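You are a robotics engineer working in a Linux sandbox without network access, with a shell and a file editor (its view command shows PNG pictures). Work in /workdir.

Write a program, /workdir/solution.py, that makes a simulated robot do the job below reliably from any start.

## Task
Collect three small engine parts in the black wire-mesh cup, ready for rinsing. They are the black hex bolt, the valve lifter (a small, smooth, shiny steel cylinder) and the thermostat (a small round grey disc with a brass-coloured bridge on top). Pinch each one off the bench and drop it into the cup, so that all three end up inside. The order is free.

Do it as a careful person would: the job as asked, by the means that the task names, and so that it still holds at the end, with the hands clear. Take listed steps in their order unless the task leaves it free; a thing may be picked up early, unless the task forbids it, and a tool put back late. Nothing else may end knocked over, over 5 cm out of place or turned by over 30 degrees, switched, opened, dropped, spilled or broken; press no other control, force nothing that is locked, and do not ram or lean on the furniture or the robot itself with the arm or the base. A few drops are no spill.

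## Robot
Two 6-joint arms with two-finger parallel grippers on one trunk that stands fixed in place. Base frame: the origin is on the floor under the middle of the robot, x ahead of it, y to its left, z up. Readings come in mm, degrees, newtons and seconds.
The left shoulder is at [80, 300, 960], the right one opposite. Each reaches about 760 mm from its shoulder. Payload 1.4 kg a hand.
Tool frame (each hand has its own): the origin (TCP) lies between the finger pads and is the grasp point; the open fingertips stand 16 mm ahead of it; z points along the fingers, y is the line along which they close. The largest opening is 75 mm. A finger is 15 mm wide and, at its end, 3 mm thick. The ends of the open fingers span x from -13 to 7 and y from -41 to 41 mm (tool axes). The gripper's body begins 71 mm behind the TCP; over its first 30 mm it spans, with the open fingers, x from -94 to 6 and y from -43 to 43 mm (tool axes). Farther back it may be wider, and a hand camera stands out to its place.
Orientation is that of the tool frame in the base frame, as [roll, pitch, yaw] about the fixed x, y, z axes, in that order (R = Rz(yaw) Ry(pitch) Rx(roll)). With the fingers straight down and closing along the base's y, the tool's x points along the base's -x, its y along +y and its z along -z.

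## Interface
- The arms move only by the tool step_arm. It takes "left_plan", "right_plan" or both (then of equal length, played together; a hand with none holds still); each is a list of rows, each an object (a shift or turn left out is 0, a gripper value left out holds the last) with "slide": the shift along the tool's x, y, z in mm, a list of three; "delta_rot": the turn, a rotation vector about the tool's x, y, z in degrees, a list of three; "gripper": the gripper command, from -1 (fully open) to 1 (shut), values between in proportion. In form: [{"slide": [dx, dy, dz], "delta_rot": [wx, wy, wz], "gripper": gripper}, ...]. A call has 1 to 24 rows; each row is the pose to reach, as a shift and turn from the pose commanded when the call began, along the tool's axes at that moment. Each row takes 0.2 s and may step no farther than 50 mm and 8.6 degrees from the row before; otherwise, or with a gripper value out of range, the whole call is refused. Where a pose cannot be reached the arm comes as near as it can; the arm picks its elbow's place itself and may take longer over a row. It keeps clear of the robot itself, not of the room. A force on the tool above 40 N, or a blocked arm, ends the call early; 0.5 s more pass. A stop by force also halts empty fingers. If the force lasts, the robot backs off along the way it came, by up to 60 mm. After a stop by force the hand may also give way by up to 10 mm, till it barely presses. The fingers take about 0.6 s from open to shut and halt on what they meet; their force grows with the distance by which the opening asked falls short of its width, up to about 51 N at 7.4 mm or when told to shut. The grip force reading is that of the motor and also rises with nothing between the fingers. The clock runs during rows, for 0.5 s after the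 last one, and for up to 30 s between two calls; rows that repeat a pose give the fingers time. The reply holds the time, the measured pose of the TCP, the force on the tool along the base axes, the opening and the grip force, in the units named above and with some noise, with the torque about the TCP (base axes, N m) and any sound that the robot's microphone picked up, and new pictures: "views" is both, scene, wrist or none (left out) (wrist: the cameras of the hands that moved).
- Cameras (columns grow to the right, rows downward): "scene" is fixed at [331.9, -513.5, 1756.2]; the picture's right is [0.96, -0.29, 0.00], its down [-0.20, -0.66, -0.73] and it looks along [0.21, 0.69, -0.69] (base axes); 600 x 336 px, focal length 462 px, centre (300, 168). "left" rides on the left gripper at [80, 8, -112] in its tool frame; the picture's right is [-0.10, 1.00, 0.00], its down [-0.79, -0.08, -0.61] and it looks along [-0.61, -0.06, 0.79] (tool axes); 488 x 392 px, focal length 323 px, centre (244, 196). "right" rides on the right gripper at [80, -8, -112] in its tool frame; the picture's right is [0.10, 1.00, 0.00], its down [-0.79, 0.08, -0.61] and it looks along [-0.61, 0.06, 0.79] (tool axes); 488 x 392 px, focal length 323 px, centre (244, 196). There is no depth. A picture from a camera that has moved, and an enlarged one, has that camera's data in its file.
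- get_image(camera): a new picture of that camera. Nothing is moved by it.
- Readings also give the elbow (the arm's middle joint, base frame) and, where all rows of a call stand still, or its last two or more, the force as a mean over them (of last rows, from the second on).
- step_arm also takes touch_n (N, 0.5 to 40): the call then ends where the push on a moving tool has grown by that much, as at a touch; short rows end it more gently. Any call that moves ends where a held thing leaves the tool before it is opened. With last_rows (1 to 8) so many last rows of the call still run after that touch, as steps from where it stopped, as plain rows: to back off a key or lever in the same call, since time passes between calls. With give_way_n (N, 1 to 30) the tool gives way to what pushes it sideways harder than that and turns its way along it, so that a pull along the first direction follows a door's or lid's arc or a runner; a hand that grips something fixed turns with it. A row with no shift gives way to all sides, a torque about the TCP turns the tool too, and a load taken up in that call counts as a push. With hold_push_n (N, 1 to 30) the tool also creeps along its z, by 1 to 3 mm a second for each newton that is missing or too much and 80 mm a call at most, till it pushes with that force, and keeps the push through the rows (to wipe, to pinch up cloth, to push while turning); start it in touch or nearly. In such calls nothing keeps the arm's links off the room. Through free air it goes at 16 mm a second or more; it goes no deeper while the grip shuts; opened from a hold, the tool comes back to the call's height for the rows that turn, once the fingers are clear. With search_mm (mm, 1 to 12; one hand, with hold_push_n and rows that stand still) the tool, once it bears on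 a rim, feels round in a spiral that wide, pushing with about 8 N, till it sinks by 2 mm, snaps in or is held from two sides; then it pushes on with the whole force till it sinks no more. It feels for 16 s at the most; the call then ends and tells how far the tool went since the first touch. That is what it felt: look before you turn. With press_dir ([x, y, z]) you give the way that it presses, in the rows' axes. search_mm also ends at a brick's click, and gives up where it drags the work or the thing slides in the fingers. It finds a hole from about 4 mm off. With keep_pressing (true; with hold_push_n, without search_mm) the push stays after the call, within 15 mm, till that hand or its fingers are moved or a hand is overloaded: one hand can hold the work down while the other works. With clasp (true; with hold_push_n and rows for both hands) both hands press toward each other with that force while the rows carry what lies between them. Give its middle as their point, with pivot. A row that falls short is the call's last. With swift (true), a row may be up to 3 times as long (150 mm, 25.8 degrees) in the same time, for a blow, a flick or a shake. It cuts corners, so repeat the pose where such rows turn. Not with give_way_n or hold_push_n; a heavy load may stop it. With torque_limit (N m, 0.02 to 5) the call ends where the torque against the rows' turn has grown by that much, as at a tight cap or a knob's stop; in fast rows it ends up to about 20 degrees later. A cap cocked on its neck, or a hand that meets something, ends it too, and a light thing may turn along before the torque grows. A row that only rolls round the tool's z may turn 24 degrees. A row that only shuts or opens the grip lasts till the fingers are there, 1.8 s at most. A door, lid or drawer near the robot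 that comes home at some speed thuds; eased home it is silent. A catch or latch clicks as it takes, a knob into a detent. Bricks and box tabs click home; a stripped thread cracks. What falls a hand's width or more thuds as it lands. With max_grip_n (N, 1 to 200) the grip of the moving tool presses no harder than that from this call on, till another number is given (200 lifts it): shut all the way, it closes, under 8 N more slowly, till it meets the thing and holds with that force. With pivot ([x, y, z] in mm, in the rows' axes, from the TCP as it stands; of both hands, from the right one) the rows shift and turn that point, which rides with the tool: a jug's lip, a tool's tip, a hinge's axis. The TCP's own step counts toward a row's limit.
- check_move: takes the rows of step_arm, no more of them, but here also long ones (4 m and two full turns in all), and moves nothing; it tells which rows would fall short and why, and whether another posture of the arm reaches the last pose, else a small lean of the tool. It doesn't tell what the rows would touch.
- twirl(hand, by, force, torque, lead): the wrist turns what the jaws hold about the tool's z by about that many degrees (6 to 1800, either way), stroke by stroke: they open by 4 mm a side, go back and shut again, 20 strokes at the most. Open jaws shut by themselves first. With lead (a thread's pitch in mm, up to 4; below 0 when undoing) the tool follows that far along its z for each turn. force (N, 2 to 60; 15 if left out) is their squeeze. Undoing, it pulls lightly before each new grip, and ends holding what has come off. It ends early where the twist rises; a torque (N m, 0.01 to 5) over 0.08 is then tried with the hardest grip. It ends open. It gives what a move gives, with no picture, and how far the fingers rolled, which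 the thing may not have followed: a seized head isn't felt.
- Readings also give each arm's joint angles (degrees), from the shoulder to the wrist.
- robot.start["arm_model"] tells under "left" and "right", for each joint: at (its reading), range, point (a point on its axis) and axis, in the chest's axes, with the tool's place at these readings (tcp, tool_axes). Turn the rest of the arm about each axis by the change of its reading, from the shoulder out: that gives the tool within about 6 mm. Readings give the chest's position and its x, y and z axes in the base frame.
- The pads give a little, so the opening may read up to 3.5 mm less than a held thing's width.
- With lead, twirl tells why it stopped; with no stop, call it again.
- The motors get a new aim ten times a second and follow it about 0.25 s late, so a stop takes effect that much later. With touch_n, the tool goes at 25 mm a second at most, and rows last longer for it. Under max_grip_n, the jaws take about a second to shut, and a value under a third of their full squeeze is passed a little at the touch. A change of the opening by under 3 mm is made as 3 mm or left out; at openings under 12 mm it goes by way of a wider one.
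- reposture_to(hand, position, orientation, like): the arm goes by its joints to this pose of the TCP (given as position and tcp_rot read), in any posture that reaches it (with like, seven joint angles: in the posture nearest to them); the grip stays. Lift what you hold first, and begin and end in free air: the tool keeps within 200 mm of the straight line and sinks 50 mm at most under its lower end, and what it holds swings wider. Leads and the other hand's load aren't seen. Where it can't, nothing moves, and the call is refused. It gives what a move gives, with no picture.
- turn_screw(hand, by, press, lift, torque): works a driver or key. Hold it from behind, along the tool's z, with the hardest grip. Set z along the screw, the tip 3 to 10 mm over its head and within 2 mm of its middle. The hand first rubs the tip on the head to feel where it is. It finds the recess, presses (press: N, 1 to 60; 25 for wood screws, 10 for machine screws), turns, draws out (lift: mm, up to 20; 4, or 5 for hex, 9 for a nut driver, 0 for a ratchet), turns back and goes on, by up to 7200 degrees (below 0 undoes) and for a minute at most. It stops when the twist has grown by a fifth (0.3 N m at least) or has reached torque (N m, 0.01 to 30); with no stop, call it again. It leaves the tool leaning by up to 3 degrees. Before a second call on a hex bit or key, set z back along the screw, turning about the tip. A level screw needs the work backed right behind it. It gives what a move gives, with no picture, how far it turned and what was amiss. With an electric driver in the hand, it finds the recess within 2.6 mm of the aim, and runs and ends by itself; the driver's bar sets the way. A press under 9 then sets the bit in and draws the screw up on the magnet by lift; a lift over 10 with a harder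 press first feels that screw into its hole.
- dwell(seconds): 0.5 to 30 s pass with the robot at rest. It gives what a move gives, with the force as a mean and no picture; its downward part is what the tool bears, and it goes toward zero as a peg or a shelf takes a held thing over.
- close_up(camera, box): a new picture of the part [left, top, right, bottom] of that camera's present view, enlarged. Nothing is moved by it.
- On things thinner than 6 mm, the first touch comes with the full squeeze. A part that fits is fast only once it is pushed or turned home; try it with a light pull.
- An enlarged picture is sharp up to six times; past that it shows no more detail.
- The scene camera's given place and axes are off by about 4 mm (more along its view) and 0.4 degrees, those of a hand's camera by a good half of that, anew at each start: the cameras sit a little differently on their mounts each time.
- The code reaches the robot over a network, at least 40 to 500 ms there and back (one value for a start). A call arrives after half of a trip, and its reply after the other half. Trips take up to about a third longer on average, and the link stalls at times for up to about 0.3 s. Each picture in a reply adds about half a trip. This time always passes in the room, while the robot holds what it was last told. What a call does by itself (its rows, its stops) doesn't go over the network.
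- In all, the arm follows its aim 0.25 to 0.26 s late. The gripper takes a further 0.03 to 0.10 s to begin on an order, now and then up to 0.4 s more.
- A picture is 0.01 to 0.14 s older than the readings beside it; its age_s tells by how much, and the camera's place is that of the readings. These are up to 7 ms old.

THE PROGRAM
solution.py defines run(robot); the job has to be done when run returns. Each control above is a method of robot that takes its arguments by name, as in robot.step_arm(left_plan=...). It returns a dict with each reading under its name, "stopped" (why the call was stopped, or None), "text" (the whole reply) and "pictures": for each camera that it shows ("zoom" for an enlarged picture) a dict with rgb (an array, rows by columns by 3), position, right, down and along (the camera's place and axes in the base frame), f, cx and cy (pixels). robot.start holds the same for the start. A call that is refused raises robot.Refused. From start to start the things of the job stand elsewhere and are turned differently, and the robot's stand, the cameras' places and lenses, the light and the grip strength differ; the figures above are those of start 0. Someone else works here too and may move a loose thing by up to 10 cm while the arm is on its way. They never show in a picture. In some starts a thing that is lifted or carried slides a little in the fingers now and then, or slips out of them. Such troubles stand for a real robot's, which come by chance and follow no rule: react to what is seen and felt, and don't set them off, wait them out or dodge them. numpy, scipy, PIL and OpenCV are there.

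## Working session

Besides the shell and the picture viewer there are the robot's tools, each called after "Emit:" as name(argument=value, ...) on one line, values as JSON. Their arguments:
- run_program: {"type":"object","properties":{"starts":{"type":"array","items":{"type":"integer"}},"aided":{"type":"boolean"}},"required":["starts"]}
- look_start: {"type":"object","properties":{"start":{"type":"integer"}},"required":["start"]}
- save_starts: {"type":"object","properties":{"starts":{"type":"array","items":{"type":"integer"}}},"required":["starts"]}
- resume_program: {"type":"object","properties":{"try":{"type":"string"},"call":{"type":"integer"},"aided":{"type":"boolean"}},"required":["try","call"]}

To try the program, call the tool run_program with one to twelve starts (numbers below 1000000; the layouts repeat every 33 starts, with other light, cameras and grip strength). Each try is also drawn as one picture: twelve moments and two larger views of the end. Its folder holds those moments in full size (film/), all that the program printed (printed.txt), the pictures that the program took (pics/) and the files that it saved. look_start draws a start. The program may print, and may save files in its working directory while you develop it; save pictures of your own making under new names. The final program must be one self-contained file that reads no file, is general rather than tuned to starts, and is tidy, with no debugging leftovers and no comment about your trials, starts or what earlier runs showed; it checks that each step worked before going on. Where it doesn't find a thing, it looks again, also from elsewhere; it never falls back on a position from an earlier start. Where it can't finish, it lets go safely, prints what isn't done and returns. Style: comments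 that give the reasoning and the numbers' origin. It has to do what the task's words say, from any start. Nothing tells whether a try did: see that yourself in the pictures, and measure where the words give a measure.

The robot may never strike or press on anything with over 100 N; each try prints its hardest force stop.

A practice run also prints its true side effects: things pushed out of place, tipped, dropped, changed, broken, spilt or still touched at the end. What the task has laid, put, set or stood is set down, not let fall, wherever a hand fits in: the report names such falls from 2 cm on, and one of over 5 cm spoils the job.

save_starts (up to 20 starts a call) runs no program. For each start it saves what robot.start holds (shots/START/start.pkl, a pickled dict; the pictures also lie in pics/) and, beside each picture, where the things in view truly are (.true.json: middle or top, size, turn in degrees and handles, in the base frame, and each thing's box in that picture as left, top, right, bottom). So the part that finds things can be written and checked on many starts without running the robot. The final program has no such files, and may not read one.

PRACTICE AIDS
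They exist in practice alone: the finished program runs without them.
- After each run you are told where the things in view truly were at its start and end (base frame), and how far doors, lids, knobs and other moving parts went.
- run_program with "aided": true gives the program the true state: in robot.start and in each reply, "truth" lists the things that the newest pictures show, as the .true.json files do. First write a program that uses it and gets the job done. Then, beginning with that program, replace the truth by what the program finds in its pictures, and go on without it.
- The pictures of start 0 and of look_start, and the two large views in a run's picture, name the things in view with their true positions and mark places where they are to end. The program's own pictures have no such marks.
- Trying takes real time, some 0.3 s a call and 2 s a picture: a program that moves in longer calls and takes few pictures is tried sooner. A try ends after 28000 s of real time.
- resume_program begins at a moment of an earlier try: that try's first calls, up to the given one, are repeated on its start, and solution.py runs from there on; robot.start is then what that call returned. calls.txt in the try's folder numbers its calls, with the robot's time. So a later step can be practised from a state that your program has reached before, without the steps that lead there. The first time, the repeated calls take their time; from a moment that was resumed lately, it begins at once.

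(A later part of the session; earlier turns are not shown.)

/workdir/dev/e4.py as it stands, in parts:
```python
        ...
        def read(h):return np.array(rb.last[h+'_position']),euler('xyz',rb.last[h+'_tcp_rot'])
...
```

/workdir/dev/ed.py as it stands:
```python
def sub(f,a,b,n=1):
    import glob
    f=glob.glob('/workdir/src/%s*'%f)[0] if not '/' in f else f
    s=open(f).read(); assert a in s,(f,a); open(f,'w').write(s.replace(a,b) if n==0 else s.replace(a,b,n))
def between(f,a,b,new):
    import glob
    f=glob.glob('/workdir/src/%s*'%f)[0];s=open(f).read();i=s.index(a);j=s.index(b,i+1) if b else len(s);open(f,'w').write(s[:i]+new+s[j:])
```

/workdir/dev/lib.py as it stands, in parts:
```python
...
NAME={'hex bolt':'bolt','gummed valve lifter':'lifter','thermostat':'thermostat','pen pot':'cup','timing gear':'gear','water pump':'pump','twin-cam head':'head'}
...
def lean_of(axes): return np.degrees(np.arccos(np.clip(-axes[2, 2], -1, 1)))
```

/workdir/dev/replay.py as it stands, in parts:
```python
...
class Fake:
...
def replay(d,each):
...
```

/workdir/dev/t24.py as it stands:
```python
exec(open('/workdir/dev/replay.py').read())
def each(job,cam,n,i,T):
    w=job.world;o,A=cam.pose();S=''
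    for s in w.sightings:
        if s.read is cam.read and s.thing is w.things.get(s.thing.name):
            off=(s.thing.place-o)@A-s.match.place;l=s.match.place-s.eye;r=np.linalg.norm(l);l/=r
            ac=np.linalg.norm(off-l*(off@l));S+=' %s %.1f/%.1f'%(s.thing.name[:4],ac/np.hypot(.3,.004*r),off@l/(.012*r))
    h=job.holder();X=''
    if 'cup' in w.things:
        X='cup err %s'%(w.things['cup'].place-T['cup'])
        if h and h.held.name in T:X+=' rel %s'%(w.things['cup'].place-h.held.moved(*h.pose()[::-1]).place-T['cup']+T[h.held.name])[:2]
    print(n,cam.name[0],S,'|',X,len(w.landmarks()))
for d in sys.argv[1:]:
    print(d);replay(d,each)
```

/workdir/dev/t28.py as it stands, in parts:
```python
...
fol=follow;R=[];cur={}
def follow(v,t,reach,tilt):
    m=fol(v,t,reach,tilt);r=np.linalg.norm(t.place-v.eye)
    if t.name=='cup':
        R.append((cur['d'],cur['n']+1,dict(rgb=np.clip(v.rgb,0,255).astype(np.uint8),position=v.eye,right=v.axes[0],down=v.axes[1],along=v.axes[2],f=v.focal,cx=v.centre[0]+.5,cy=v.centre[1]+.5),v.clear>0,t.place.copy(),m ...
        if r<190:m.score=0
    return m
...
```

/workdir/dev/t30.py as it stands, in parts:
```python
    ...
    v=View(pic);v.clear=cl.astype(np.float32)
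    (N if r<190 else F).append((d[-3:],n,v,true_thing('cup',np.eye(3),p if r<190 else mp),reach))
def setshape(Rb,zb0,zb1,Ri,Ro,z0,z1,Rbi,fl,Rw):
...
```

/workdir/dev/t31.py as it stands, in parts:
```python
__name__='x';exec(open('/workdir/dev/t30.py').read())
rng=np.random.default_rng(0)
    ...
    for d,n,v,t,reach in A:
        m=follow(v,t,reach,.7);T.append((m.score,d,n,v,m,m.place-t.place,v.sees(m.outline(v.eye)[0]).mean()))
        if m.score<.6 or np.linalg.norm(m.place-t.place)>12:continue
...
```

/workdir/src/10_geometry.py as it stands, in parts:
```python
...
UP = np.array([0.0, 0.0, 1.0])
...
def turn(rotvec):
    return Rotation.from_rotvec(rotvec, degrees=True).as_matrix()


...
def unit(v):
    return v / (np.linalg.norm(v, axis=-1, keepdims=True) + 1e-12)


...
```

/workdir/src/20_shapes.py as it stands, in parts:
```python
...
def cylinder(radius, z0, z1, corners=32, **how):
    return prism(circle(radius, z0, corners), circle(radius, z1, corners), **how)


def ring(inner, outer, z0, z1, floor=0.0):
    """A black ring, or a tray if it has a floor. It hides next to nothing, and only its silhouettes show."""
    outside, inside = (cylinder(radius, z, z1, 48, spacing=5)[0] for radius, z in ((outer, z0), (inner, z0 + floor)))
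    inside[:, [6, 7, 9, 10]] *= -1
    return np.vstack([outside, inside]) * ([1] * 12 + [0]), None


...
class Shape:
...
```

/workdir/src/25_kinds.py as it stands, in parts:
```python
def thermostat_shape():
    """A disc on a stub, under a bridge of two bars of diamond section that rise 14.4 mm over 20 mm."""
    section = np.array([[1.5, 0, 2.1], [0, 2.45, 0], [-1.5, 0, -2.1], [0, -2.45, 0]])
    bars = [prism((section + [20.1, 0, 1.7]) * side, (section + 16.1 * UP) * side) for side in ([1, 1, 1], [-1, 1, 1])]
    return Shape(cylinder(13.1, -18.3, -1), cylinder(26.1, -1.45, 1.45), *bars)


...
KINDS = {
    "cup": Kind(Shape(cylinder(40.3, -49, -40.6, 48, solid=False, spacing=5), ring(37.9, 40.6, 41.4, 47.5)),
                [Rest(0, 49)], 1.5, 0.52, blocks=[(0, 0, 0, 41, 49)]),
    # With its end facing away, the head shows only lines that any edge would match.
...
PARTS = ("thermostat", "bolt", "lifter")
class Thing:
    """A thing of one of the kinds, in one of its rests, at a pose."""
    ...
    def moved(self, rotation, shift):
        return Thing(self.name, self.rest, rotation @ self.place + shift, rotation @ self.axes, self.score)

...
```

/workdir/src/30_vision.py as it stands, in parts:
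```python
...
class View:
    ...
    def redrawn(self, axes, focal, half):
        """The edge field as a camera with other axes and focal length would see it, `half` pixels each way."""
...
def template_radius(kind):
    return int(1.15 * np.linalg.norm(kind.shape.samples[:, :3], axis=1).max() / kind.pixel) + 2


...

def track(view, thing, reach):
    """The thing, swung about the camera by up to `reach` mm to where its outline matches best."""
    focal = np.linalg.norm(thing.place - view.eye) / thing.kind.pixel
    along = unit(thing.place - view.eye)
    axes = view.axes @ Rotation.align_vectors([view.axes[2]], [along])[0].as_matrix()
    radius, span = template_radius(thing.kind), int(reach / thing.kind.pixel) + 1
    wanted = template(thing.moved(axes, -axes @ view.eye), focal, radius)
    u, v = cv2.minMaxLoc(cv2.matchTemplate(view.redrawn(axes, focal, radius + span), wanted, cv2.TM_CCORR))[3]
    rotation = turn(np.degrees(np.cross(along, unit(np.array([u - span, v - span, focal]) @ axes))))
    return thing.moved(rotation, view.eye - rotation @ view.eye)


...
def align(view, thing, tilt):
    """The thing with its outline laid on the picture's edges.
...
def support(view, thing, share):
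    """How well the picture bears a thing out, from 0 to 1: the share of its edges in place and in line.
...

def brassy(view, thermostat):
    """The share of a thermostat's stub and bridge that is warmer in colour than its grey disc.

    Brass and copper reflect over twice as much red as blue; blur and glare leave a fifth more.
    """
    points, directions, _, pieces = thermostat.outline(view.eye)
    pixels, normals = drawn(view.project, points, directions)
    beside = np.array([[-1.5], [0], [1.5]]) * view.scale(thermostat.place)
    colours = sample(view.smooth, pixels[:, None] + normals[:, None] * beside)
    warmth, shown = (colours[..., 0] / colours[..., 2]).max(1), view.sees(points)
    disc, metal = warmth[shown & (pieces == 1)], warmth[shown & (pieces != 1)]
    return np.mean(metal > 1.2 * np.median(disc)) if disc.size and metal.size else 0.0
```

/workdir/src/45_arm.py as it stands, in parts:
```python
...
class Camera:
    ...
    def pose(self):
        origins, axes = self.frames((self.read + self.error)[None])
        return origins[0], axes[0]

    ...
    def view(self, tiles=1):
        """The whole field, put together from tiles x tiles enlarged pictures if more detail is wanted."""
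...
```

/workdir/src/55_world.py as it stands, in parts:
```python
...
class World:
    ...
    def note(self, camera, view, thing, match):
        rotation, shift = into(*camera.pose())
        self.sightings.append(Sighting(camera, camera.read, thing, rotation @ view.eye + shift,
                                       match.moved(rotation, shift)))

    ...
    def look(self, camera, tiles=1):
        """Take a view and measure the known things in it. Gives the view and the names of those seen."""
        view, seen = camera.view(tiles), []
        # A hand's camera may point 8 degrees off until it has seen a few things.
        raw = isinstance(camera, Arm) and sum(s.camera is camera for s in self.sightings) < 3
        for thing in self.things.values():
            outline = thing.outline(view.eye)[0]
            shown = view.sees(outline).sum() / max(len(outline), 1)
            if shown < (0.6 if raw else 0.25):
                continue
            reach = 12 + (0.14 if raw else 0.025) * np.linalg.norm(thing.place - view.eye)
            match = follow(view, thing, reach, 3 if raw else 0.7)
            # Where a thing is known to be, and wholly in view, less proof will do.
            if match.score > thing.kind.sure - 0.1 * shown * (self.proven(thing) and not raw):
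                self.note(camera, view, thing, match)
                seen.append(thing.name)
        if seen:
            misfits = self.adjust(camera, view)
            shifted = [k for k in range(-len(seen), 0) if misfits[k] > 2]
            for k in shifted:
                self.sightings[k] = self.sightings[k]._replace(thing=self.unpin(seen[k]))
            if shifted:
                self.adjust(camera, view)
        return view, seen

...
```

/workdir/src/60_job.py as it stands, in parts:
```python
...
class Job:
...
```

```bash
cd /workdir && python3 - <<'E'
exec(open('/workdir/dev/ed.py').read())
sub('25','Shape(cylinder(40.3, -49, -40.6, 48, solid=False, spacing=5), ring(37.9, 40.6, 41.4, 47.5)),\n                [','cup_shape(), [')
sub('25','def thermostat_shape','''def cup_shape():
    """A tray, a rim, and between them mesh, which shows as a line where it is seen edge on."""
    return Shape(ring(38.4, 40.3, -49, -40.2, floor=3), ring(37.8, 40.7, 41.4, 47.5),
                 cylinder(39.4, -40, 40, 48, spacing=4, solid=False, rims=(False, False)))


def thermostat_shape''')
sub('/workdir/dev/t30.py','else mp),reach))','else mp),reach+8))')
E
python3 dev/t31.py; python3 dev/t24.py runs/011_start43 runs/012_start107
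```

```text
near {10: 0.85, 20: 0.96, 30: 0.44, 45: 0.0, 70: 0.0} 60 142
  0.38 107 19 [15.   8.1 15.1] 0.44
  0.49 115 19 [-1.6  4.3  8.3] 0.48
  0.51 t43 19 [12.4 12.2 13. ] 0.49
  0.52 t64 14 [21.8 -4.6  6.1] 0.49
  0.53 t64 19 [ 3.3 -4.8 11.3] 0.47
  0.62 103 16 [ 1.9 -8.4  1. ] 0.35
  0.75 103 9 [ 5.5 -6.7  4.6] 0.47
  0.81 119 9 [ 0.9 -4.4  7.3] 0.46
  0.83 t43 14 [9.3 2.4 1.2] 0.47
  0.84 t43 26 [ -2.1 -13.6   5.1] 0.49
  0.86 t43 9 [ -3.6 -12.7   6.1] 0.47

  0.70 103 14 [9.2 2.3 1.1] 0.46
  0.65 107 14 [14.2 -1.7  1.7] 0.49
  0.65 105 9 [20.3 -0.9  2.2] 0.49
  0.64 121 9 [10.1 -0.8  0.4] 0.48
  0.64 t40 9 [19.  13.6  3.8] 0.49
  0.62 t40 14 [-5.8  8.2 -2.8] 0.48
  0.61 115 14 [ 7.9 -0.9  0.4] 0.46
  0.61 100 19 [ 8.  -6.5  5.7] 0.49
  0.59 t30 19 [-5.7  6.  -2.7] 0.49
  0.58 103 19 [13.1  0.4  1.2] 0.50

far {10: 0.98, 20: 0.96, 30: 0.92, 45: 0.29, 70: 0.01} 160 253
  0.45 115 11 [-34.1   3.6  15.5] 0.30
  0.58 t38 16 [ 0.2  1.2 -0.1] 0.44
  0.58 112 18 [-1.8 -1.7  1.8] 1.00
  0.59 100 12 [-0.3  0.5  0.2] 0.85
  0.59 115 17 [-0.1 -0.  -0.1] 0.86
  0.59 t43 20 [-0.6 -0.7  0.1] 1.00
  0.60 107 16 [-13.4   9.8  13.5] 0.30
  0.63 t40 18 [ 16.5  -1.  -11.8] 0.45
  0.65 115 10 [ 9.8  5.4 -1.8] 1.00
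  0.69 t43 6 [-23.    5.1  10. ] 0.27
  0.76 t43 12 [14.2 -1.4 -4.1] 0.25
  0.95 t30 6 [ 7.7  0.2 -3.5] 0.27

  0.74 105 6 [-8.6 -1.3  3.6] 0.24
  0.64 120 16 [11.8 -0.9 -3.9] 0.62
  0.61 120 16 [10.2 -0.7 -3.4] 0.61
  0.55 100 22 [ 14.1  -5.7 -14.9] 0.92
  0.51 124 8 [34.8  0.2 -7.4] 1.00
  0.51 t38 12 [-14.5  -1.8  -2.4] 0.43
  0.51 t43 22 [ 26.6  11.  -15.1] 0.65
  0.51 t38 12 [10.5  2.5 -6.1] 0.50
  0.50 115 8 [10.4  8.3 -2.4] 1.00
  0.50 t38 12 [-13.   -1.9  -3.2] 0.45

runs/011_start43
1 s  cup 0.0/-0.1 head 0.1/0.2 pump 0.1/0.2 gear 0.3/0.6 ther 0.3/-0.8 bolt 0.0/-0.1 lift 0.0/0.1 | cup err [-2.1 -5.5  8. ] 7
2 l  cup 0.2/-0.2 gear 0.4/-0.6 bolt 0.3/0.8 lift 0.1/-0.2 | cup err [-0.8 -2.5  6.7] 7
3 l  cup 0.4/-0.0 pump 0.1/0.3 ther 0.3/0.7 bolt 0.4/0.9 lift 0.4/-0.6 | cup err [-7.3 -0.5  2.2] 7
4 r  pump 0.2/0.0 ther 0.1/0.0 lift 0.2/-0.1 | cup err [-4.9 -1.   4.2] 7
5 r  head 0.1/-0.1 pump 0.2/-0.1 gear 0.5/0.6 ther 0.2/0.2 lift 0.2/-0.1 | cup err [-7.7 -1.8  1.1] 7
6 l  cup 0.3/-0.2 pump 0.6/-0.7 ther 0.7/-0.9 bolt 0.3/-1.6 lift 0.0/-0.6 | cup err [-3.  -5.6  2. ] 7
7 l  pump 1.0/0.4 bolt 0.4/0.2 lift 0.4/-0.5 | cup err [-4.5 -2.8  1.9] 7
8 l  cup 1.8/1.0 head 0.3/0.2 pump 0.9/0.6 | cup err [-1.5  1.8  2. ] rel [ 2.9 -3.5] 8
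9 l  cup 1.6/-0.7 | cup err [-3.4 -6.5  5.9] rel [-0.2 -1.5] 8
10 l  cup 0.1/0.1 head 0.4/-0.1 pump 0.4/-1.4 bolt 0.2/0.4 | cup err [-1.1  5.1  3.9] 10
11 l  cup 0.7/0.2 pump 1.2/-0.8 ther 0.6/1.5 bolt 0.5/-0.2 | cup err [-4.  -0.2  2.3] 10
12 l  cup 0.9/1.6 pump 1.1/-0.6 bolt 0.5/-0.3 | cup err [-7.8 -0.6  3. ] 10
13 l  cup 0.8/-0.3 pump 1.1/-0.2 ther 0.9/0.4 | cup err [-6.4 -0.5  2.3] rel [ 4.  -4.5] 10
14 l  cup 1.0/-0.1 | cup err [-6.3  3.3  4.9] rel [ 2.1 -3.5] 10
15 l  cup 0.2/0.2 head 0.2/0.0 pump 1.3/-0.3 | cup err [-2.7  3.9  2.7] 11
16 r  cup 0.2/0.6 pump 0.3/0.0 ther 0.3/-0.0 | cup err [-2.6  0.8  2.2] 11
17 r  pump 0.3/-0.2 ther 0.0/-0.0 | cup err [-2.8  1.3  2.4] 11
18 r  cup 0.4/0.4 pump 0.3/-0.1 | cup err [-2.5  0.6  2.8] rel [6.7 2.4] 11
19 r  cup 0.4/-0.2 | cup err [-3.3  9.1 10.4] rel [8.9 3.9] 12
20 r  cup 0.1/0.1 pump 0.7/-0.0 | cup err [-2.6 -1.1  2. ] rel [6.7 2.5] 13
21 r  cup 0.5/0.6 pump 0.3/1.3 gear 0.8/-0.1 ther 0.1/0.2 | cup err [-4.4  1.1  1.4] 14
22 r  cup 0.7/0.4 head 0.7/1.8 pump 0.6/2.0 gear 0.3/0.0 ther 0.1/-0.5 | cup err [-4.8  0.8  0.2] 14
23 l  pump 0.1/-0.1 ther 0.6/-1.0 | cup err [-4.9 -0.   0.7] 15
24 l  pump 0.3/-0.1 ther 0.7/-0.8 | cup err [-5.  -0.2  0.4] 15
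25 l  cup 0.7/0.4 head 0.7/-0.1 pump 0.5/0.4 | cup err [-2.8  2.5  0.7] rel [ 8.1 -3. ] 16
26 l  cup 1.5/-1.1 | cup err [-5.4 -5.8  4.2] rel [ 7.7 -2.5] 16
27 l  cup 0.1/0.1 pump 0.4/-0.7 | cup err [-4.6 -0.8  1.3] 17
28 s  head 0.4/0.6 gear 0.2/0.7 cup 0.2/0.0 head 0.4/0.6 pump 0.6/0.3 gear 0.2/0.7 | cup err [-5.4 -1.6  1.2] 17
runs/012_start107
1 s  cup 0.0/0.1 head 0.0/-0.1 pump 0.1/-0.5 gear 0.1/0.8 ther 0.0/0.2 bolt 0.0/-0.3 lift 0.0/0.0 | cup err [-5.   9.7  1.4] 7
2 l  cup 0.5/0.1 gear 0.1/0.5 ther 0.3/-0.0 bolt 0.1/-0.4 lift 0.1/-0.3 | cup err [-4.   4.3  3.3] 7
3 l  cup 0.0/-0.1 pump 0.2/0.3 ther 0.8/0.3 bolt 0.1/0.6 lift 0.1/-0.1 | cup err [-10.8   1.4  -0.2] 7
4 r  cup 0.2/-0.0 pump 0.1/-0.0 gear 0.1/0.5 ther 0.3/-0.5 bolt 0.2/-0.6 lift 0.2/0.2 | cup err [-7.1  4.5 -0.1] 7
5 r  cup 0.3/-0.8 head 0.2/-0.0 pump 0.1/0.0 gear 0.3/0.4 ther 0.2/0.4 bolt 0.4/-0.1 lift 0.3/0.1 | cup err [-7.   4.1 -0.8] 7
6 r  pump 0.5/0.0 ther 0.3/-0.6 lift 0.4/-0.1 | cup err [-5.2  1.5 -0.2] 7
7 r  pump 0.2/0.1 ther 0.4/-0.4 | cup err [-5.1  1.8 -0.2] 7
8 r  cup 0.9/0.1 pump 0.8/0.2 | cup err [-3.6  0.1 -0.1] rel [1.4 3.2] 7
9 r  cup 0.7/0.3 | cup err [-7.4  2.   1.3] rel [4.3 4.8] 7
10 r  cup 0.2/0.2 head 0.8/0.0 pump 1.0/1.5 | cup err [-4.7 -0.1  1.2] 8
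11 l  cup 0.3/-0.1 gear 0.2/0.2 bolt 0.3/0.4 lift 0.2/-0.5 | cup err [-3.  -0.3  0.4] 8
12 l  cup 0.3/-0.3 gear 0.3/0.1 bolt 0.2/0.4 lift 0.1/-0.5 | cup err [-2.4 -0.4 -0. ] 8
13 l  cup 0.4/0.1 pump 0.6/-0.5 | cup err [-3.6 -1.1 -0.1] rel [ 1.8 -1.2] 8
14 l  cup 0.4/-0.2 | cup err [-3.6 -2.5  0.9] rel [-0.  -1.2] 8
15 l  cup 0.1/0.1 pump 0.6/-0.7 | cup err [-4.5 -3.6  0.4] 9
16 l  cup 0.5/0.6 pump 0.7/-0.5 lift 0.8/-0.5 | cup err [-29.8   6.7   2.7] 10
17 l  lift 0.9/-0.3 | cup err [-30.4   6.7   1.6] 10
18 l  cup 0.1/0.1 pump 1.4/-0.4 | cup err [-2.8 -4.1 -0.4] rel [ 1.2 -1.1] 11
19 l  cup 1.2/0.0 | cup err [ 4.1  5.8 10.5] rel [0.3 0.4] 11
20 l  cup 0.1/-0.1 pump 0.4/-0.4 | cup err [-3.3 -2.8 -0.6] 12
21 s  head 0.2/-0.0 pump 0.3/-0.2 gear 0.4/0.9 cup 0.3/0.3 head 0.2/-0.0 pump 0.3/-0.3 gear 0.4/0.9 | cup err [-4.1 -2.  -0.4] 12
```

View /workdir/dev/a.png

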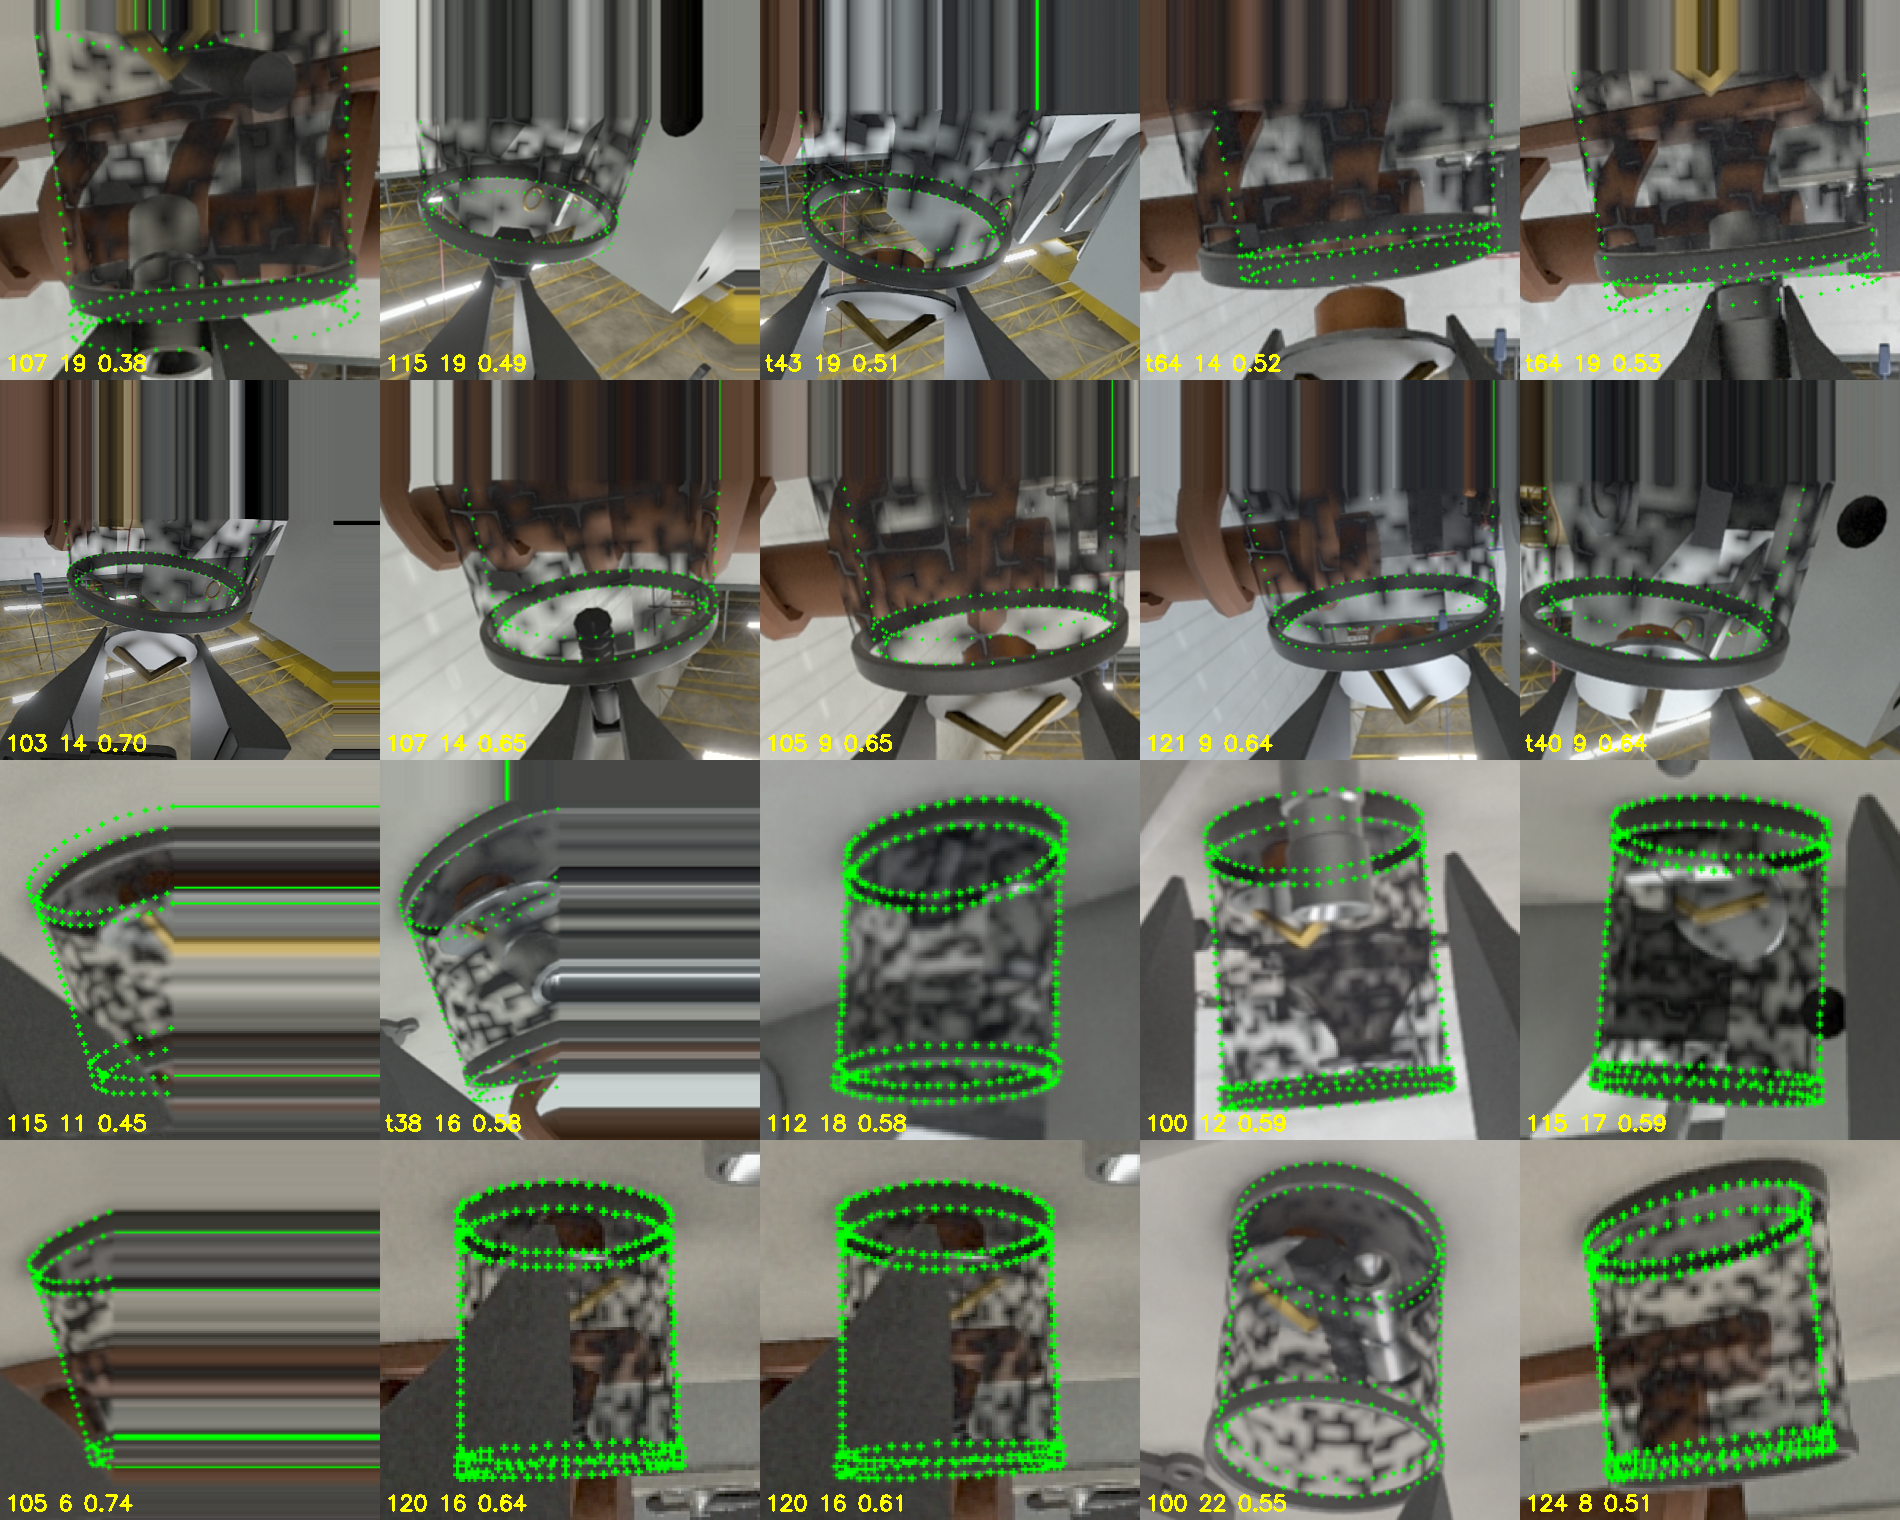

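```bash
cd /workdir && cat > dev/t32.py <<'E'
exec(open('/workdir/dev/replay.py').read())
for d in sys.argv[1:]:
    print(d);L=pickle.load(open(d+'/log.pkl','rb'));job=Job(Fake(L));held={}
    for i,(n,k,r) in enumerate(L):
        T={NAME.get(o['name']):np.array(o['centre']) for o in r.get('truth',[])}
        for a in job.arms:
            if a.name+'_plan' in k:
                a.note(r);g=k[a.name+'_plan'][0].get('gripper');p,R=a.pose()
                if g==1:held[a]=min((n for n in T if n in PARTS),key=lambda n:np.linalg.norm(T[n]-p));print()
                elif g is not None:held.pop(a,0)
                if a in held and held[a] in T:print(i,a.name[0],held[a][:4],a.read[:6].round(),'L%.0f'%lean_of(R),'true in tool',(T[held[a]]-p)@R)
E
python3 dev/t32.py runs/011_start43 runs/012_start107 runs/011_start64 runs/012_start103
```

```text
runs/011_start43

56 l lift [-29.  52.  40.  55.   5. -15.] L33 true in tool [17.4  8.   9. ]
57 l lift [-29.  45.  43.  58.   5. -15.] L34 true in tool [15.6  9.1 10.9]
58 l lift [-7. 31. 65. 33. -1. -4.] L52 true in tool [19.3  1.2 12.1]
60 l lift [-18.  57.  35.   3.  -2.  -4.] L84 true in tool [29.8 14.7  8.2]
61 l lift [-18.  61.  36.   2.  -2.  -4.] L81 true in tool [28.9 13.6  8.4]
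63 l lift [-19.  62.  35.   2.  -1.  -6.] L81 true in tool [28.3 15.8  7.8]

75 l bolt [-24.  57.  40.  37.  -8.   2.] L46 true in tool [14.6  8.8 12.1]
76 l bolt [-23.  47.  50.  37.  -8.   2.] L46 true in tool [12.   2.9 14.9]
77 l bolt [-26.  23.  77.  28.  -2.  -4.] L52 true in tool [11.5  6.9 14.6]
79 l bolt [-19.  50.  63. -35.  -1.  -5.] L103 true in tool [23.1  1.  14.2]
80 l bolt [-19.  54.  63. -36.  -1.  -4.] L100 true in tool [22.2  1.2 14.2]
82 l bolt [-18.  54.  62. -35.  -2.  -4.] L99 true in tool [23.1  0.3 14.3]
83 l bolt [-18.  54.  62. -35.  -2.  -4.] L99 true in tool [23.1  0.2 14.3]

96 r ther [20. 56. 43. 36. -2.  6.] L45 true in tool [10.7 -4.  10.4]
97 r ther [20. 45. 52. 37. -2.  6.] L46 true in tool [12.2 -6.4 12.7]
98 r ther [15. 33. 65. 24.  1.  2.] L58 true in tool [14.4 -3.9 12. ]
100 r ther [ 27.  70.  24. -16.   1.   2.] L102 true in tool [ 29.4 -13.    2.7]
101 r ther [ 27.  75.  22. -16.   1.   2.] L99 true in tool [ 30.3 -13.3   2.3]
103 r ther [15. 33. 65. 23.  1.  3.] L59 true in tool [14.1 -1.7 12.5]
105 r ther [34. 42. 58. 30.  0.  2.] L49 true in tool [13.1 -8.6 11.5]
106 r ther [34. 46. 58. 30.  1.  2.] L46 true in tool [12.2 -7.5 11. ]
107 r ther [34. 48. 58. 30.  1.  2.] L45 true in tool [11.  -8.8 10.9]

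127 l ther [-28.  56.  34.  58.  -2.  -4.] L32 true in tool [16.9 13.5 13.7]
128 l ther [-28.  50.  36.  62.  -2.  -4.] L32 true in tool [14.4 11.8 14.9]
129 l ther [-6. 24. 67. 37. -2. -4.] L53 true in tool [15.9  1.  17.4]
131 l ther [-18.  56.  38.  -3.  -1.  -5.] L89 true in tool [26.5 13.5 14.4]
132 l ther [-19.  61.  38.  -4.  -2.  -5.] L85 true in tool [26.2 13.8 13.6]
134 l ther [-19.  62.  35.  -1.  -1.  -5.] L84 true in tool [25.5 15.5 13.1]
runs/012_start107

50 r ther [18. 39. 64. 53.  1. -2.] L24 true in tool [7.4 2.1 7.4]
51 r ther [18. 34. 62. 58.  2. -2.] L26 true in tool [7.5 0.9 7.6]
52 r ther [15. 25. 63. 43.  2. -2.] L49 true in tool [7.5 3.2 5.5]
54 r ther [29. 64. 30. -8. -9. -1.] L93 true in tool [8.2 1.2 6.1]
55 r ther [ 30.  68.  32. -10.  -9.  -2.] L90 true in tool [9.3 0.3 6.5]
57 r ther [30. 68. 31. -9. -9. -1.] L89 true in tool [9.7 1.2 6. ]

71 l bolt [-29.  22.  92.  38.  19. -30.] L34 true in tool [ 4.   8.4 17. ]
72 l bolt [-31.  16.  90.  44.  19. -32.] L35 true in tool [ 4.5  9.  19.4]
73 l bolt [-29.  23.  62.  47.   2.   1.] L48 true in tool [10.9  3.3 16.6]
75 l bolt [-21.  41.  72. -31.   2.   2.] L97 true in tool [21.1  2.3 16.1]
76 l bolt [-21.  46.  72. -32.   2.   2.] L93 true in tool [21.   5.4 16.3]
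78 l bolt [-21.  46.  71. -31.   2.   2.] L94 true in tool [21.6  4.3 16.6]

90 l lift [-27.  46.  50.  57.   2.   2.] L28 true in tool [13.6  8.1 12.2]
91 l lift [-27.  41.  47.  63.   2.   2.] L30 true in tool [13.5  6.1 14. ]
92 l lift [-33.  15.  85.  26.   2.   2.] L54 true in tool [20.7  7.5 15.1]
94 l lift [-21.  54.  32.  16.   1.   2.] L78 true in tool [30.4 -7.6 12.6]
95 l lift [-21.  58.  35.  15.   2.   2.] L73 true in tool [28.9 -3.5 13. ]
97 l lift [-21.  57.  36.  15.   2.   1.] L72 true in tool [28.3 -2.8 13.7]
98 l lift [-21.  56.  37.  14.   2.   1.] L73 true in tool [28.6 -0.7 13.9]
runs/011_start64

53 l bolt [-23.  39.  66.  49.  -3.   3.] L26 true in tool [ 2.7  0.3 10.6]
54 l bolt [-23.  34.  65.  54.  -2.   3.] L27 true in tool [ 3.7  2.1 11.7]
55 l bolt [-29.  27.  64.  50.  -3.   3.] L39 true in tool [ 5.5  1.7 12.8]
57 l bolt [-17.  41.  71. -25.  -2.   3.] L93 true in tool [10.1 -5.1 11.9]
58 l bolt [-17.  46.  71. -26.  -2.   3.] L88 true in tool [ 9.9 -2.2 12.6]
60 l bolt [-17.  46.  71. -26.  -2.   3.] L89 true in tool [11.7 -5.  12.4]

71 l ther [-42.  58.  36.  44.  -2.   3.] L42 true in tool [14.8  2.7 13.2]
72 l ther [-42.  48.  46.  44.  -2.   3.] L42 true in tool [14.7  2.3 13.1]
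73 l ther [-25.  28.  66.  41.  -2.   4.] L46 true in tool [12.3 -0.7 11.9]
75 l ther [-17.  49.  47.   4.  -3.   3.] L81 true in tool [16.  -5.2 12.6]
76 l ther [-17.  53.  46.   3.  -2.   3.] L78 true in tool [15.1 -3.6 12.3]
78 l ther [-17.  52.  52.   0.  -3.   3.] L76 true in tool [17.  -5.6 13. ]
79 l ther [-16.  52.  51.   0.  -3.   4.] L77 true in tool [16.8 -5.  13.2]

89 l lift [-12.  38.  74.  20.  15. -13.] L50 true in tool [12.  -2.5  8.6]
90 l lift [-13.  29.  80.  22.  16. -14.] L51 true in tool [11.9 -0.4 10.4]
91 l lift [-5. 22. 78. 28. -2.  3.] L52 true in tool [13.2 -3.1 10.4]
93 l lift [-17.  54.  34.  18.  -2.   3.] L75 true in tool [17.3 -1.9 10.7]
94 l lift [-17.  58.  35.  16.  -2.   3.] L72 true in tool [16.8 -1.5 10.6]
96 l lift [-17.  57.  37.  16.  -2.   3.] L70 true in tool [17.2 -0.7 11.3]
97 l lift [-17.  57.  36.  15.  -2.   3.] L72 true in tool [19.2 -1.8 11.1]
runs/012_start103

54 l lift [-8. 42. 60. 50. -7. 10.] L29 true in tool [9.8 0.9 7.6]
55 l lift [-7. 37. 58. 55. -7.  9.] L30 true in tool [11.4 -0.3  9.1]
56 l lift [-3. 16. 89. 22. -4.  2.] L53 true in tool [16.2 -2.6 12. ]
58 l lift [-15.  47.  41.  23.  -4.   1.] L68 true in tool [22.9  2.2  8.7]
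59 l lift [-15.  51.  41.  23.  -4.   2.] L65 true in tool [24.7  2.4  8.3]
61 l lift [-16.  51.  41.  23.  -4.   2.] L64 true in tool [23.8  2.8  8. ]

75 r ther [15. 60. 32. 58. -0. -0.] L31 true in tool [ 7.3  0.4 10.2]
76 r ther [15. 51. 37. 59. -0. -0.] L32 true in tool [ 7.8  1.4 10.9]
77 r ther [21. 39. 54. 37. -0. -0.] L50 true in tool [ 9.1 -0.6 10.4]
79 r ther [33. 65. 28. -7. -1.  0.] L94 true in tool [13.1 -1.7  9.3]
80 r ther [33. 70. 27. -9. -0.  0.] L91 true in tool [12.3 -2.2  9.5]
82 r ther [33. 70. 28. -7. -0. -0.] L90 true in tool [13.8 -0.5  9.2]
83 r ther [33. 69. 29. -8. -1. -1.] L90 true in tool [12.4 -0.5  9. ]

100 l bolt [-21.  62.  30.  55. -32.  55.] L45 true in tool [ 20.5 -11.1  10.3]
101 l bolt [-19.  55.  35.  58. -32.  58.] L44 true in tool [ 17.6 -11.4  13.4]
102 l bolt [-3. 15. 90. 21. -4.  2.] L54 true in tool [15.9 -2.2 19.2]
104 l bolt [-15.  34.  91. -43.  -3.   2.] L98 true in tool [27.3  2.8 18.8]
105 l bolt [-15.  38.  91. -44.  -4.   2.] L94 true in tool [26.3  1.6 18.7]
107 l bolt [-15.  38.  92. -44.  -3.   2.] L94 true in tool [27.   2.1 18.7]
108 l bolt [-15.  37.  92. -44.  -3.   2.] L95 true in tool [27.1  1.8 18.4]
```

```bash
cd /workdir && cat > dev/t33.py <<'E'
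exec(open('/workdir/dev/replay.py').read())
import os
if not os.path.exists('dev/lash.pkl'):
  D={}
  for d in sorted(glob.glob('runs/01[123]_*')):
    L=pickle.load(open(d+'/log.pkl','rb'));job=Job(Fake(L));held={};c=0
    for i,(n,k,r) in enumerate(L):
        T={NAME.get(o['name']):np.array(o['centre']) for o in r.get('truth',[])}
        for a in job.arms:
            if a.name+'_plan' in k:
                a.note(r);g=k[a.name+'_plan'][0].get('gripper');p,R=a.pose()
                if g==1:held[a]=min((n for n in T if n in PARTS),key=lambda n:np.linalg.norm(T[n]-p));c+=1
                elif g is not None:held.pop(a,0)
                ok=a in held and held[a] in T and g is None
                D.setdefault((d,a.name),[]).append((a.read[0],c,(T[held[a]]-p)@R[:,1] if ok else np.nan,np.radians(np.cross(UP,p-a.base))@R[:,1],a.read[4]))
  pickle.dump(D,open('dev/lash.pkl','wb'))
D=pickle.load(open('dev/lash.pkl','rb'));Bs=np.arange(0,.8,.05);tot=[]
for k,A in D.items():
    A=np.array(A);ok=~np.isnan(A[:,2])
    if ok.sum()<4:continue
    E=[]
    for B in Bs:
        s=[0]
        for dq in np.diff(A[:,0]):s.append(np.clip(s[-1]+dq,-B,B))
        e=A[:,2]+np.array(s)*A[:,3]
        E.append(np.concatenate([e[ok&(A[:,1]==c)]-e[ok&(A[:,1]==c)].mean() for c in np.unique(A[ok,1])]))
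    E=np.array(E);r=E.std(1);tot.append(E);print(k,ok.sum(),'best B %.2f'%Bs[r.argmin()],'sd0 %.1f best %.1f at .35 %.1f'%(r[0],r.min(),r[7]))
E=np.hstack(tot);print(E.std(1),abs(E).max(1))
E
python3 dev/t33.py
```

```text
('runs/011_start30', 'left') 19 best B 0.10 sd0 1.2 best 1.0 at .35 2.2
('runs/011_start38', 'left') 9 best B 0.10 sd0 1.2 best 1.1 at .35 2.9
('runs/011_start38', 'right') 5 best B 0.05 sd0 0.7 best 0.5 at .35 2.4
('runs/011_start40', 'left') 14 best B 0.20 sd0 1.6 best 0.4 at .35 1.4
('runs/011_start40', 'right') 6 best B 0.75 sd0 3.5 best 1.6 at .35 2.6
('runs/011_start43', 'left') 16 best B 0.45 sd0 4.4 best 1.6 at .35 1.9
('runs/011_start43', 'right') 8 best B 0.35 sd0 3.8 best 1.6 at .35 1.6
('runs/011_start47', 'left') 13 best B 0.10 sd0 1.6 best 1.1 at .35 2.4
('runs/011_start47', 'right') 5 best B 0.00 sd0 1.7 best 1.7 at .35 4.2
('runs/011_start64', 'left') 17 best B 0.25 sd0 2.5 best 1.5 at .35 1.8
('runs/012_start100', 'left') 10 best B 0.20 sd0 1.4 best 0.8 at .35 1.5
('runs/012_start100', 'right') 4 best B 0.10 sd0 1.4 best 0.6 at .35 2.6
('runs/012_start103', 'left') 11 best B 0.35 sd0 3.9 best 2.5 at .35 2.5
('runs/012_start103', 'right') 6 best B 0.15 sd0 1.1 best 0.6 at .35 1.3
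('runs/012_start105', 'left') 13 best B 0.20 sd0 1.7 best 0.6 at .35 1.1
('runs/012_start107', 'left') 11 best B 0.60 sd0 4.2 best 1.7 at .35 2.8
('runs/012_start107', 'right') 5 best B 0.05 sd0 1.0 best 0.8 at .35 3.3
('runs/012_start112', 'left') 6 best B 0.15 sd0 1.3 best 0.4 at .35 1.5
('runs/012_start112', 'right') 11 best B 0.00 sd0 1.1 best 1.1 at .35 4.0
('runs/012_start115', 'left') 6 best B 0.15 sd0 1.1 best 0.8 at .35 1.8
('runs/012_start115', 'right') 11 best B 0.15 sd0 1.3 best 0.7 at .35 1.8
('runs/013_start118', 'left') 15 best B 0.15 sd0 1.5 best 0.7 at .35 2.1
('runs/013_start118', 'right') 4 best B 0.25 sd0 2.1 best 0.1 at .35 0.9
('runs/013_start119', 'left') 8 best B 0.15 sd0 1.7 best 1.3 at .35 2.1
('runs/013_start119', 'right') 4 best B 0.00 sd0 3.1 best 3.1 at .35 4.2
('runs/013_start120', 'left') 19 best B 0.05 sd0 1.5 best 1.3 at .35 2.8
('runs/013_start121', 'left') 14 best B 0.15 sd0 1.5 best 0.5 at .35 1.9
('runs/013_start123', 'left') 8 best B 0.00 sd0 0.8 best 0.8 at .35 3.7
('runs/013_start123', 'right') 4 best B 0.00 sd0 2.7 best 2.7 at .35 5.5
('runs/013_start124', 'left') 19 best B 0.05 sd0 1.0 best 0.9 at .35 3.0
[2.2 2.  1.9 1.9 1.9 2.  2.2 2.5 2.8 3.1 3.5 3.8 4.1 4.5 4.9 5.3] [10.6 10.2  9.7  9.1  8.6  8.1  7.8  8.5  9.3 10.  10.7 11.4 12.2 12.9 13.6 14.3]
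```

```bash
cd /workdir && cat > /tmp/e.py <<'E'
exec(open('/workdir/dev/ed.py').read())
sub('30','''    u, v = cv2.minMaxLoc(cv2.matchTemplate(view.redrawn(axes, focal, radius + span), wanted, cv2.TM_CCORR))[3]
    rotation = turn(np.degrees(np.cross(along, unit(np.array([u - span, v - span, focal]) @ axes))))
    return thing.moved(rotation, view.eye - rotation @ view.eye)
''','''    field = view.redrawn(axes, focal, radius + span)
    _, score, _, (u, v) = cv2.minMaxLoc(cv2.matchTemplate(field, wanted, cv2.TM_CCORR))
    ray = unit(np.array([u - span, v - span, focal]) @ axes)
    rotation = turn(swung * np.degrees(np.cross(along, ray)))
    return Thing(thing.name, thing.rest, view.eye + ray * focal * thing.kind.pixel, rotation @ thing.axes, score)
''')
sub('30','''def track(view, thing, reach):
    """The thing, swung about the camera by up to `reach` mm to where its outline matches best."""''','''def track(view, thing, reach, swung):
    """The thing, moved across the view by up to `reach` mm to where its outline matches best.

    With `swung` it is the camera that points wrong, so the thing turns along.
    """''')
between('30','def follow(','def brassy(','''def follow(view, thing, reach, swung):
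    """The best match within about `reach` mm of where a thing should be.

    Depths are tried at steps that change its outline by two template pixels.
    """
    line = thing.place - view.eye
    step = 2 / template_radius(thing.kind)
    count = round(24 / (step * np.linalg.norm(line)))
    rough = [track(view, thing.moved(np.eye(3), k * step * line), reach, swung) for k in range(-count, count + 1)]
    matches = [align(view, match, 3 if swung else 1.2) for match in sorted(rough, key=lambda t: -t.score)[:3]]
    for match in matches:
        # Of matches that are about as good, the one that asks least change is the likeliest.
        match.score = support(view, match, 0.25) - 0.03 * np.linalg.norm(match.place - thing.place) / reach
    return max(matches, key=lambda match: match.score)


''')
sub('55','follow(view, thing, reach, 3 if raw else 0.7)','follow(view, thing, reach, swung=raw)')
sub('55','reach = 12 + (0.14 if raw else 0.025) *','reach = 20 + (0.12 if raw else 0.015) *')
sub('/workdir/dev/t31.py','reach,.7)','reach,False)',0)
E
python3 /tmp/e.py; time python3 dev/t31.py
```

```text
near {10: 0.96, 20: 0.98, 30: 0.71, 45: 0.06, 70: 0.0} 60 118
  0.33 t64 19 [  8.6 -10.5  13.9] 0.48
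  0.38 107 19 [37.8  7.7 17.3] 0.43
  0.48 112 14 [ 7.9 -2.3  6.4] 0.45
  0.57 t64 14 [13.6 -6.4  6.2] 0.49
  0.61 t40 21 [ 3.5 -5.8 -1.9] 0.47
  0.64 103 16 [ 2.4 -9.3  0.9] 0.36
  0.75 103 9 [ 5.4 -6.7  4.5] 0.47
  0.79 119 9 [ 1.  -3.9  7.3] 0.47
  0.81 t43 19 [ 1.7  9.  11.5] 0.49
  0.82 t43 26 [ -2.  -13.7   5.2] 0.49
  0.82 t43 9 [ -3.6 -12.7   6.1] 0.47
  0.86 t43 14 [9.3 2.4 1.2] 0.47

  0.64 100 9 [ 6.2  3.1 -1.3] 0.47
  0.61 t40 9 [18.2 13.4  3.6] 0.49
  0.60 100 14 [ 9.5 -0.6 -1.2] 0.46
  0.59 115 14 [ 25.3 -20.1   0.4] 0.44
  0.59 123 9 [ 9.1 13.2  2.2] 0.50
  0.58 t38 9 [12.  23.2  7.9] 0.50
  0.57 t30 14 [ 10.1 -10.2   2.8] 0.48
  0.57 118 9 [16.5 -5.2  2.7] 0.49
  0.57 t38 19 [15.9 -4.7  2.3] 0.49
  0.56 119 9 [-6.4 -8.4  1.4] 0.46

far {10: 0.98, 20: 0.98, 30: 0.94, 45: 0.4, 70: 0.01} 160 244
  0.31 115 11 [ 0.2 -2.4 -2.2] 0.34
  0.59 t43 20 [-0.4 -0.6  0.1] 1.00
  0.60 115 17 [-0.2 -0.2 -0.1] 0.86
  0.60 100 12 [-0.3  0.4  0.2] 0.85
  0.61 t64 17 [ 1.4 -0.5 -0.5] 0.65
  0.61 t64 16 [ 3.2 -0.8 -1.3] 0.72
  0.64 120 16 [-8.   0.   2.4] 0.61
  0.64 115 10 [ 9.9  5.5 -1.8] 1.00
  0.68 t40 18 [ 16.2  -1.  -11.6] 0.44
  0.69 107 16 [16.3 -1.8 -3.6] 0.38
  0.70 t43 6 [-21.2   4.8   9.2] 0.27
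  0.71 t40 12 [ 14.  -11.2  -8.1] 0.22
  0.74 t38 16 [ 6.5 -9.  -8. ] 0.49
  0.74 105 6 [14.2  2.6 -6.3] 0.26
  0.75 t43 12 [14.8 -1.5 -4.3] 0.25
  0.75 115 12 [20.1 -1.7 -4.3] 0.22
  0.79 112 12 [11.1  0.4  0.6] 0.35
  0.85 115 6 [ 16.5  18.7 -10.9] 0.26

  0.91 124 6 [ 7.5  1.7 -3. ] 0.29
  0.73 t40 11 [ 17.2 -13.9 -12.7] 0.33
  0.68 112 12 [-7.7  0.1  2.6] 0.33
  0.55 103 11 [-34.5 -44.5  13.7] 0.29
  0.54 t30 6 [ 41.8  -0.4 -17.6] 0.36
  0.53 t38 12 [-10.6  -1.5  -4.4] 0.45
  0.51 120 16 [85.1 -6.1 -4.3] 0.45
  0.50 115 8 [11.9  9.3 -2.7] 1.00
  0.50 103 11 [-13.5 -18.2  -0.5] 0.35
  0.50 t43 16 [-21.1 -11.6   7. ] 0.44

real	1m4.533s
user	1m2.515s
sys	0m2.139s
```

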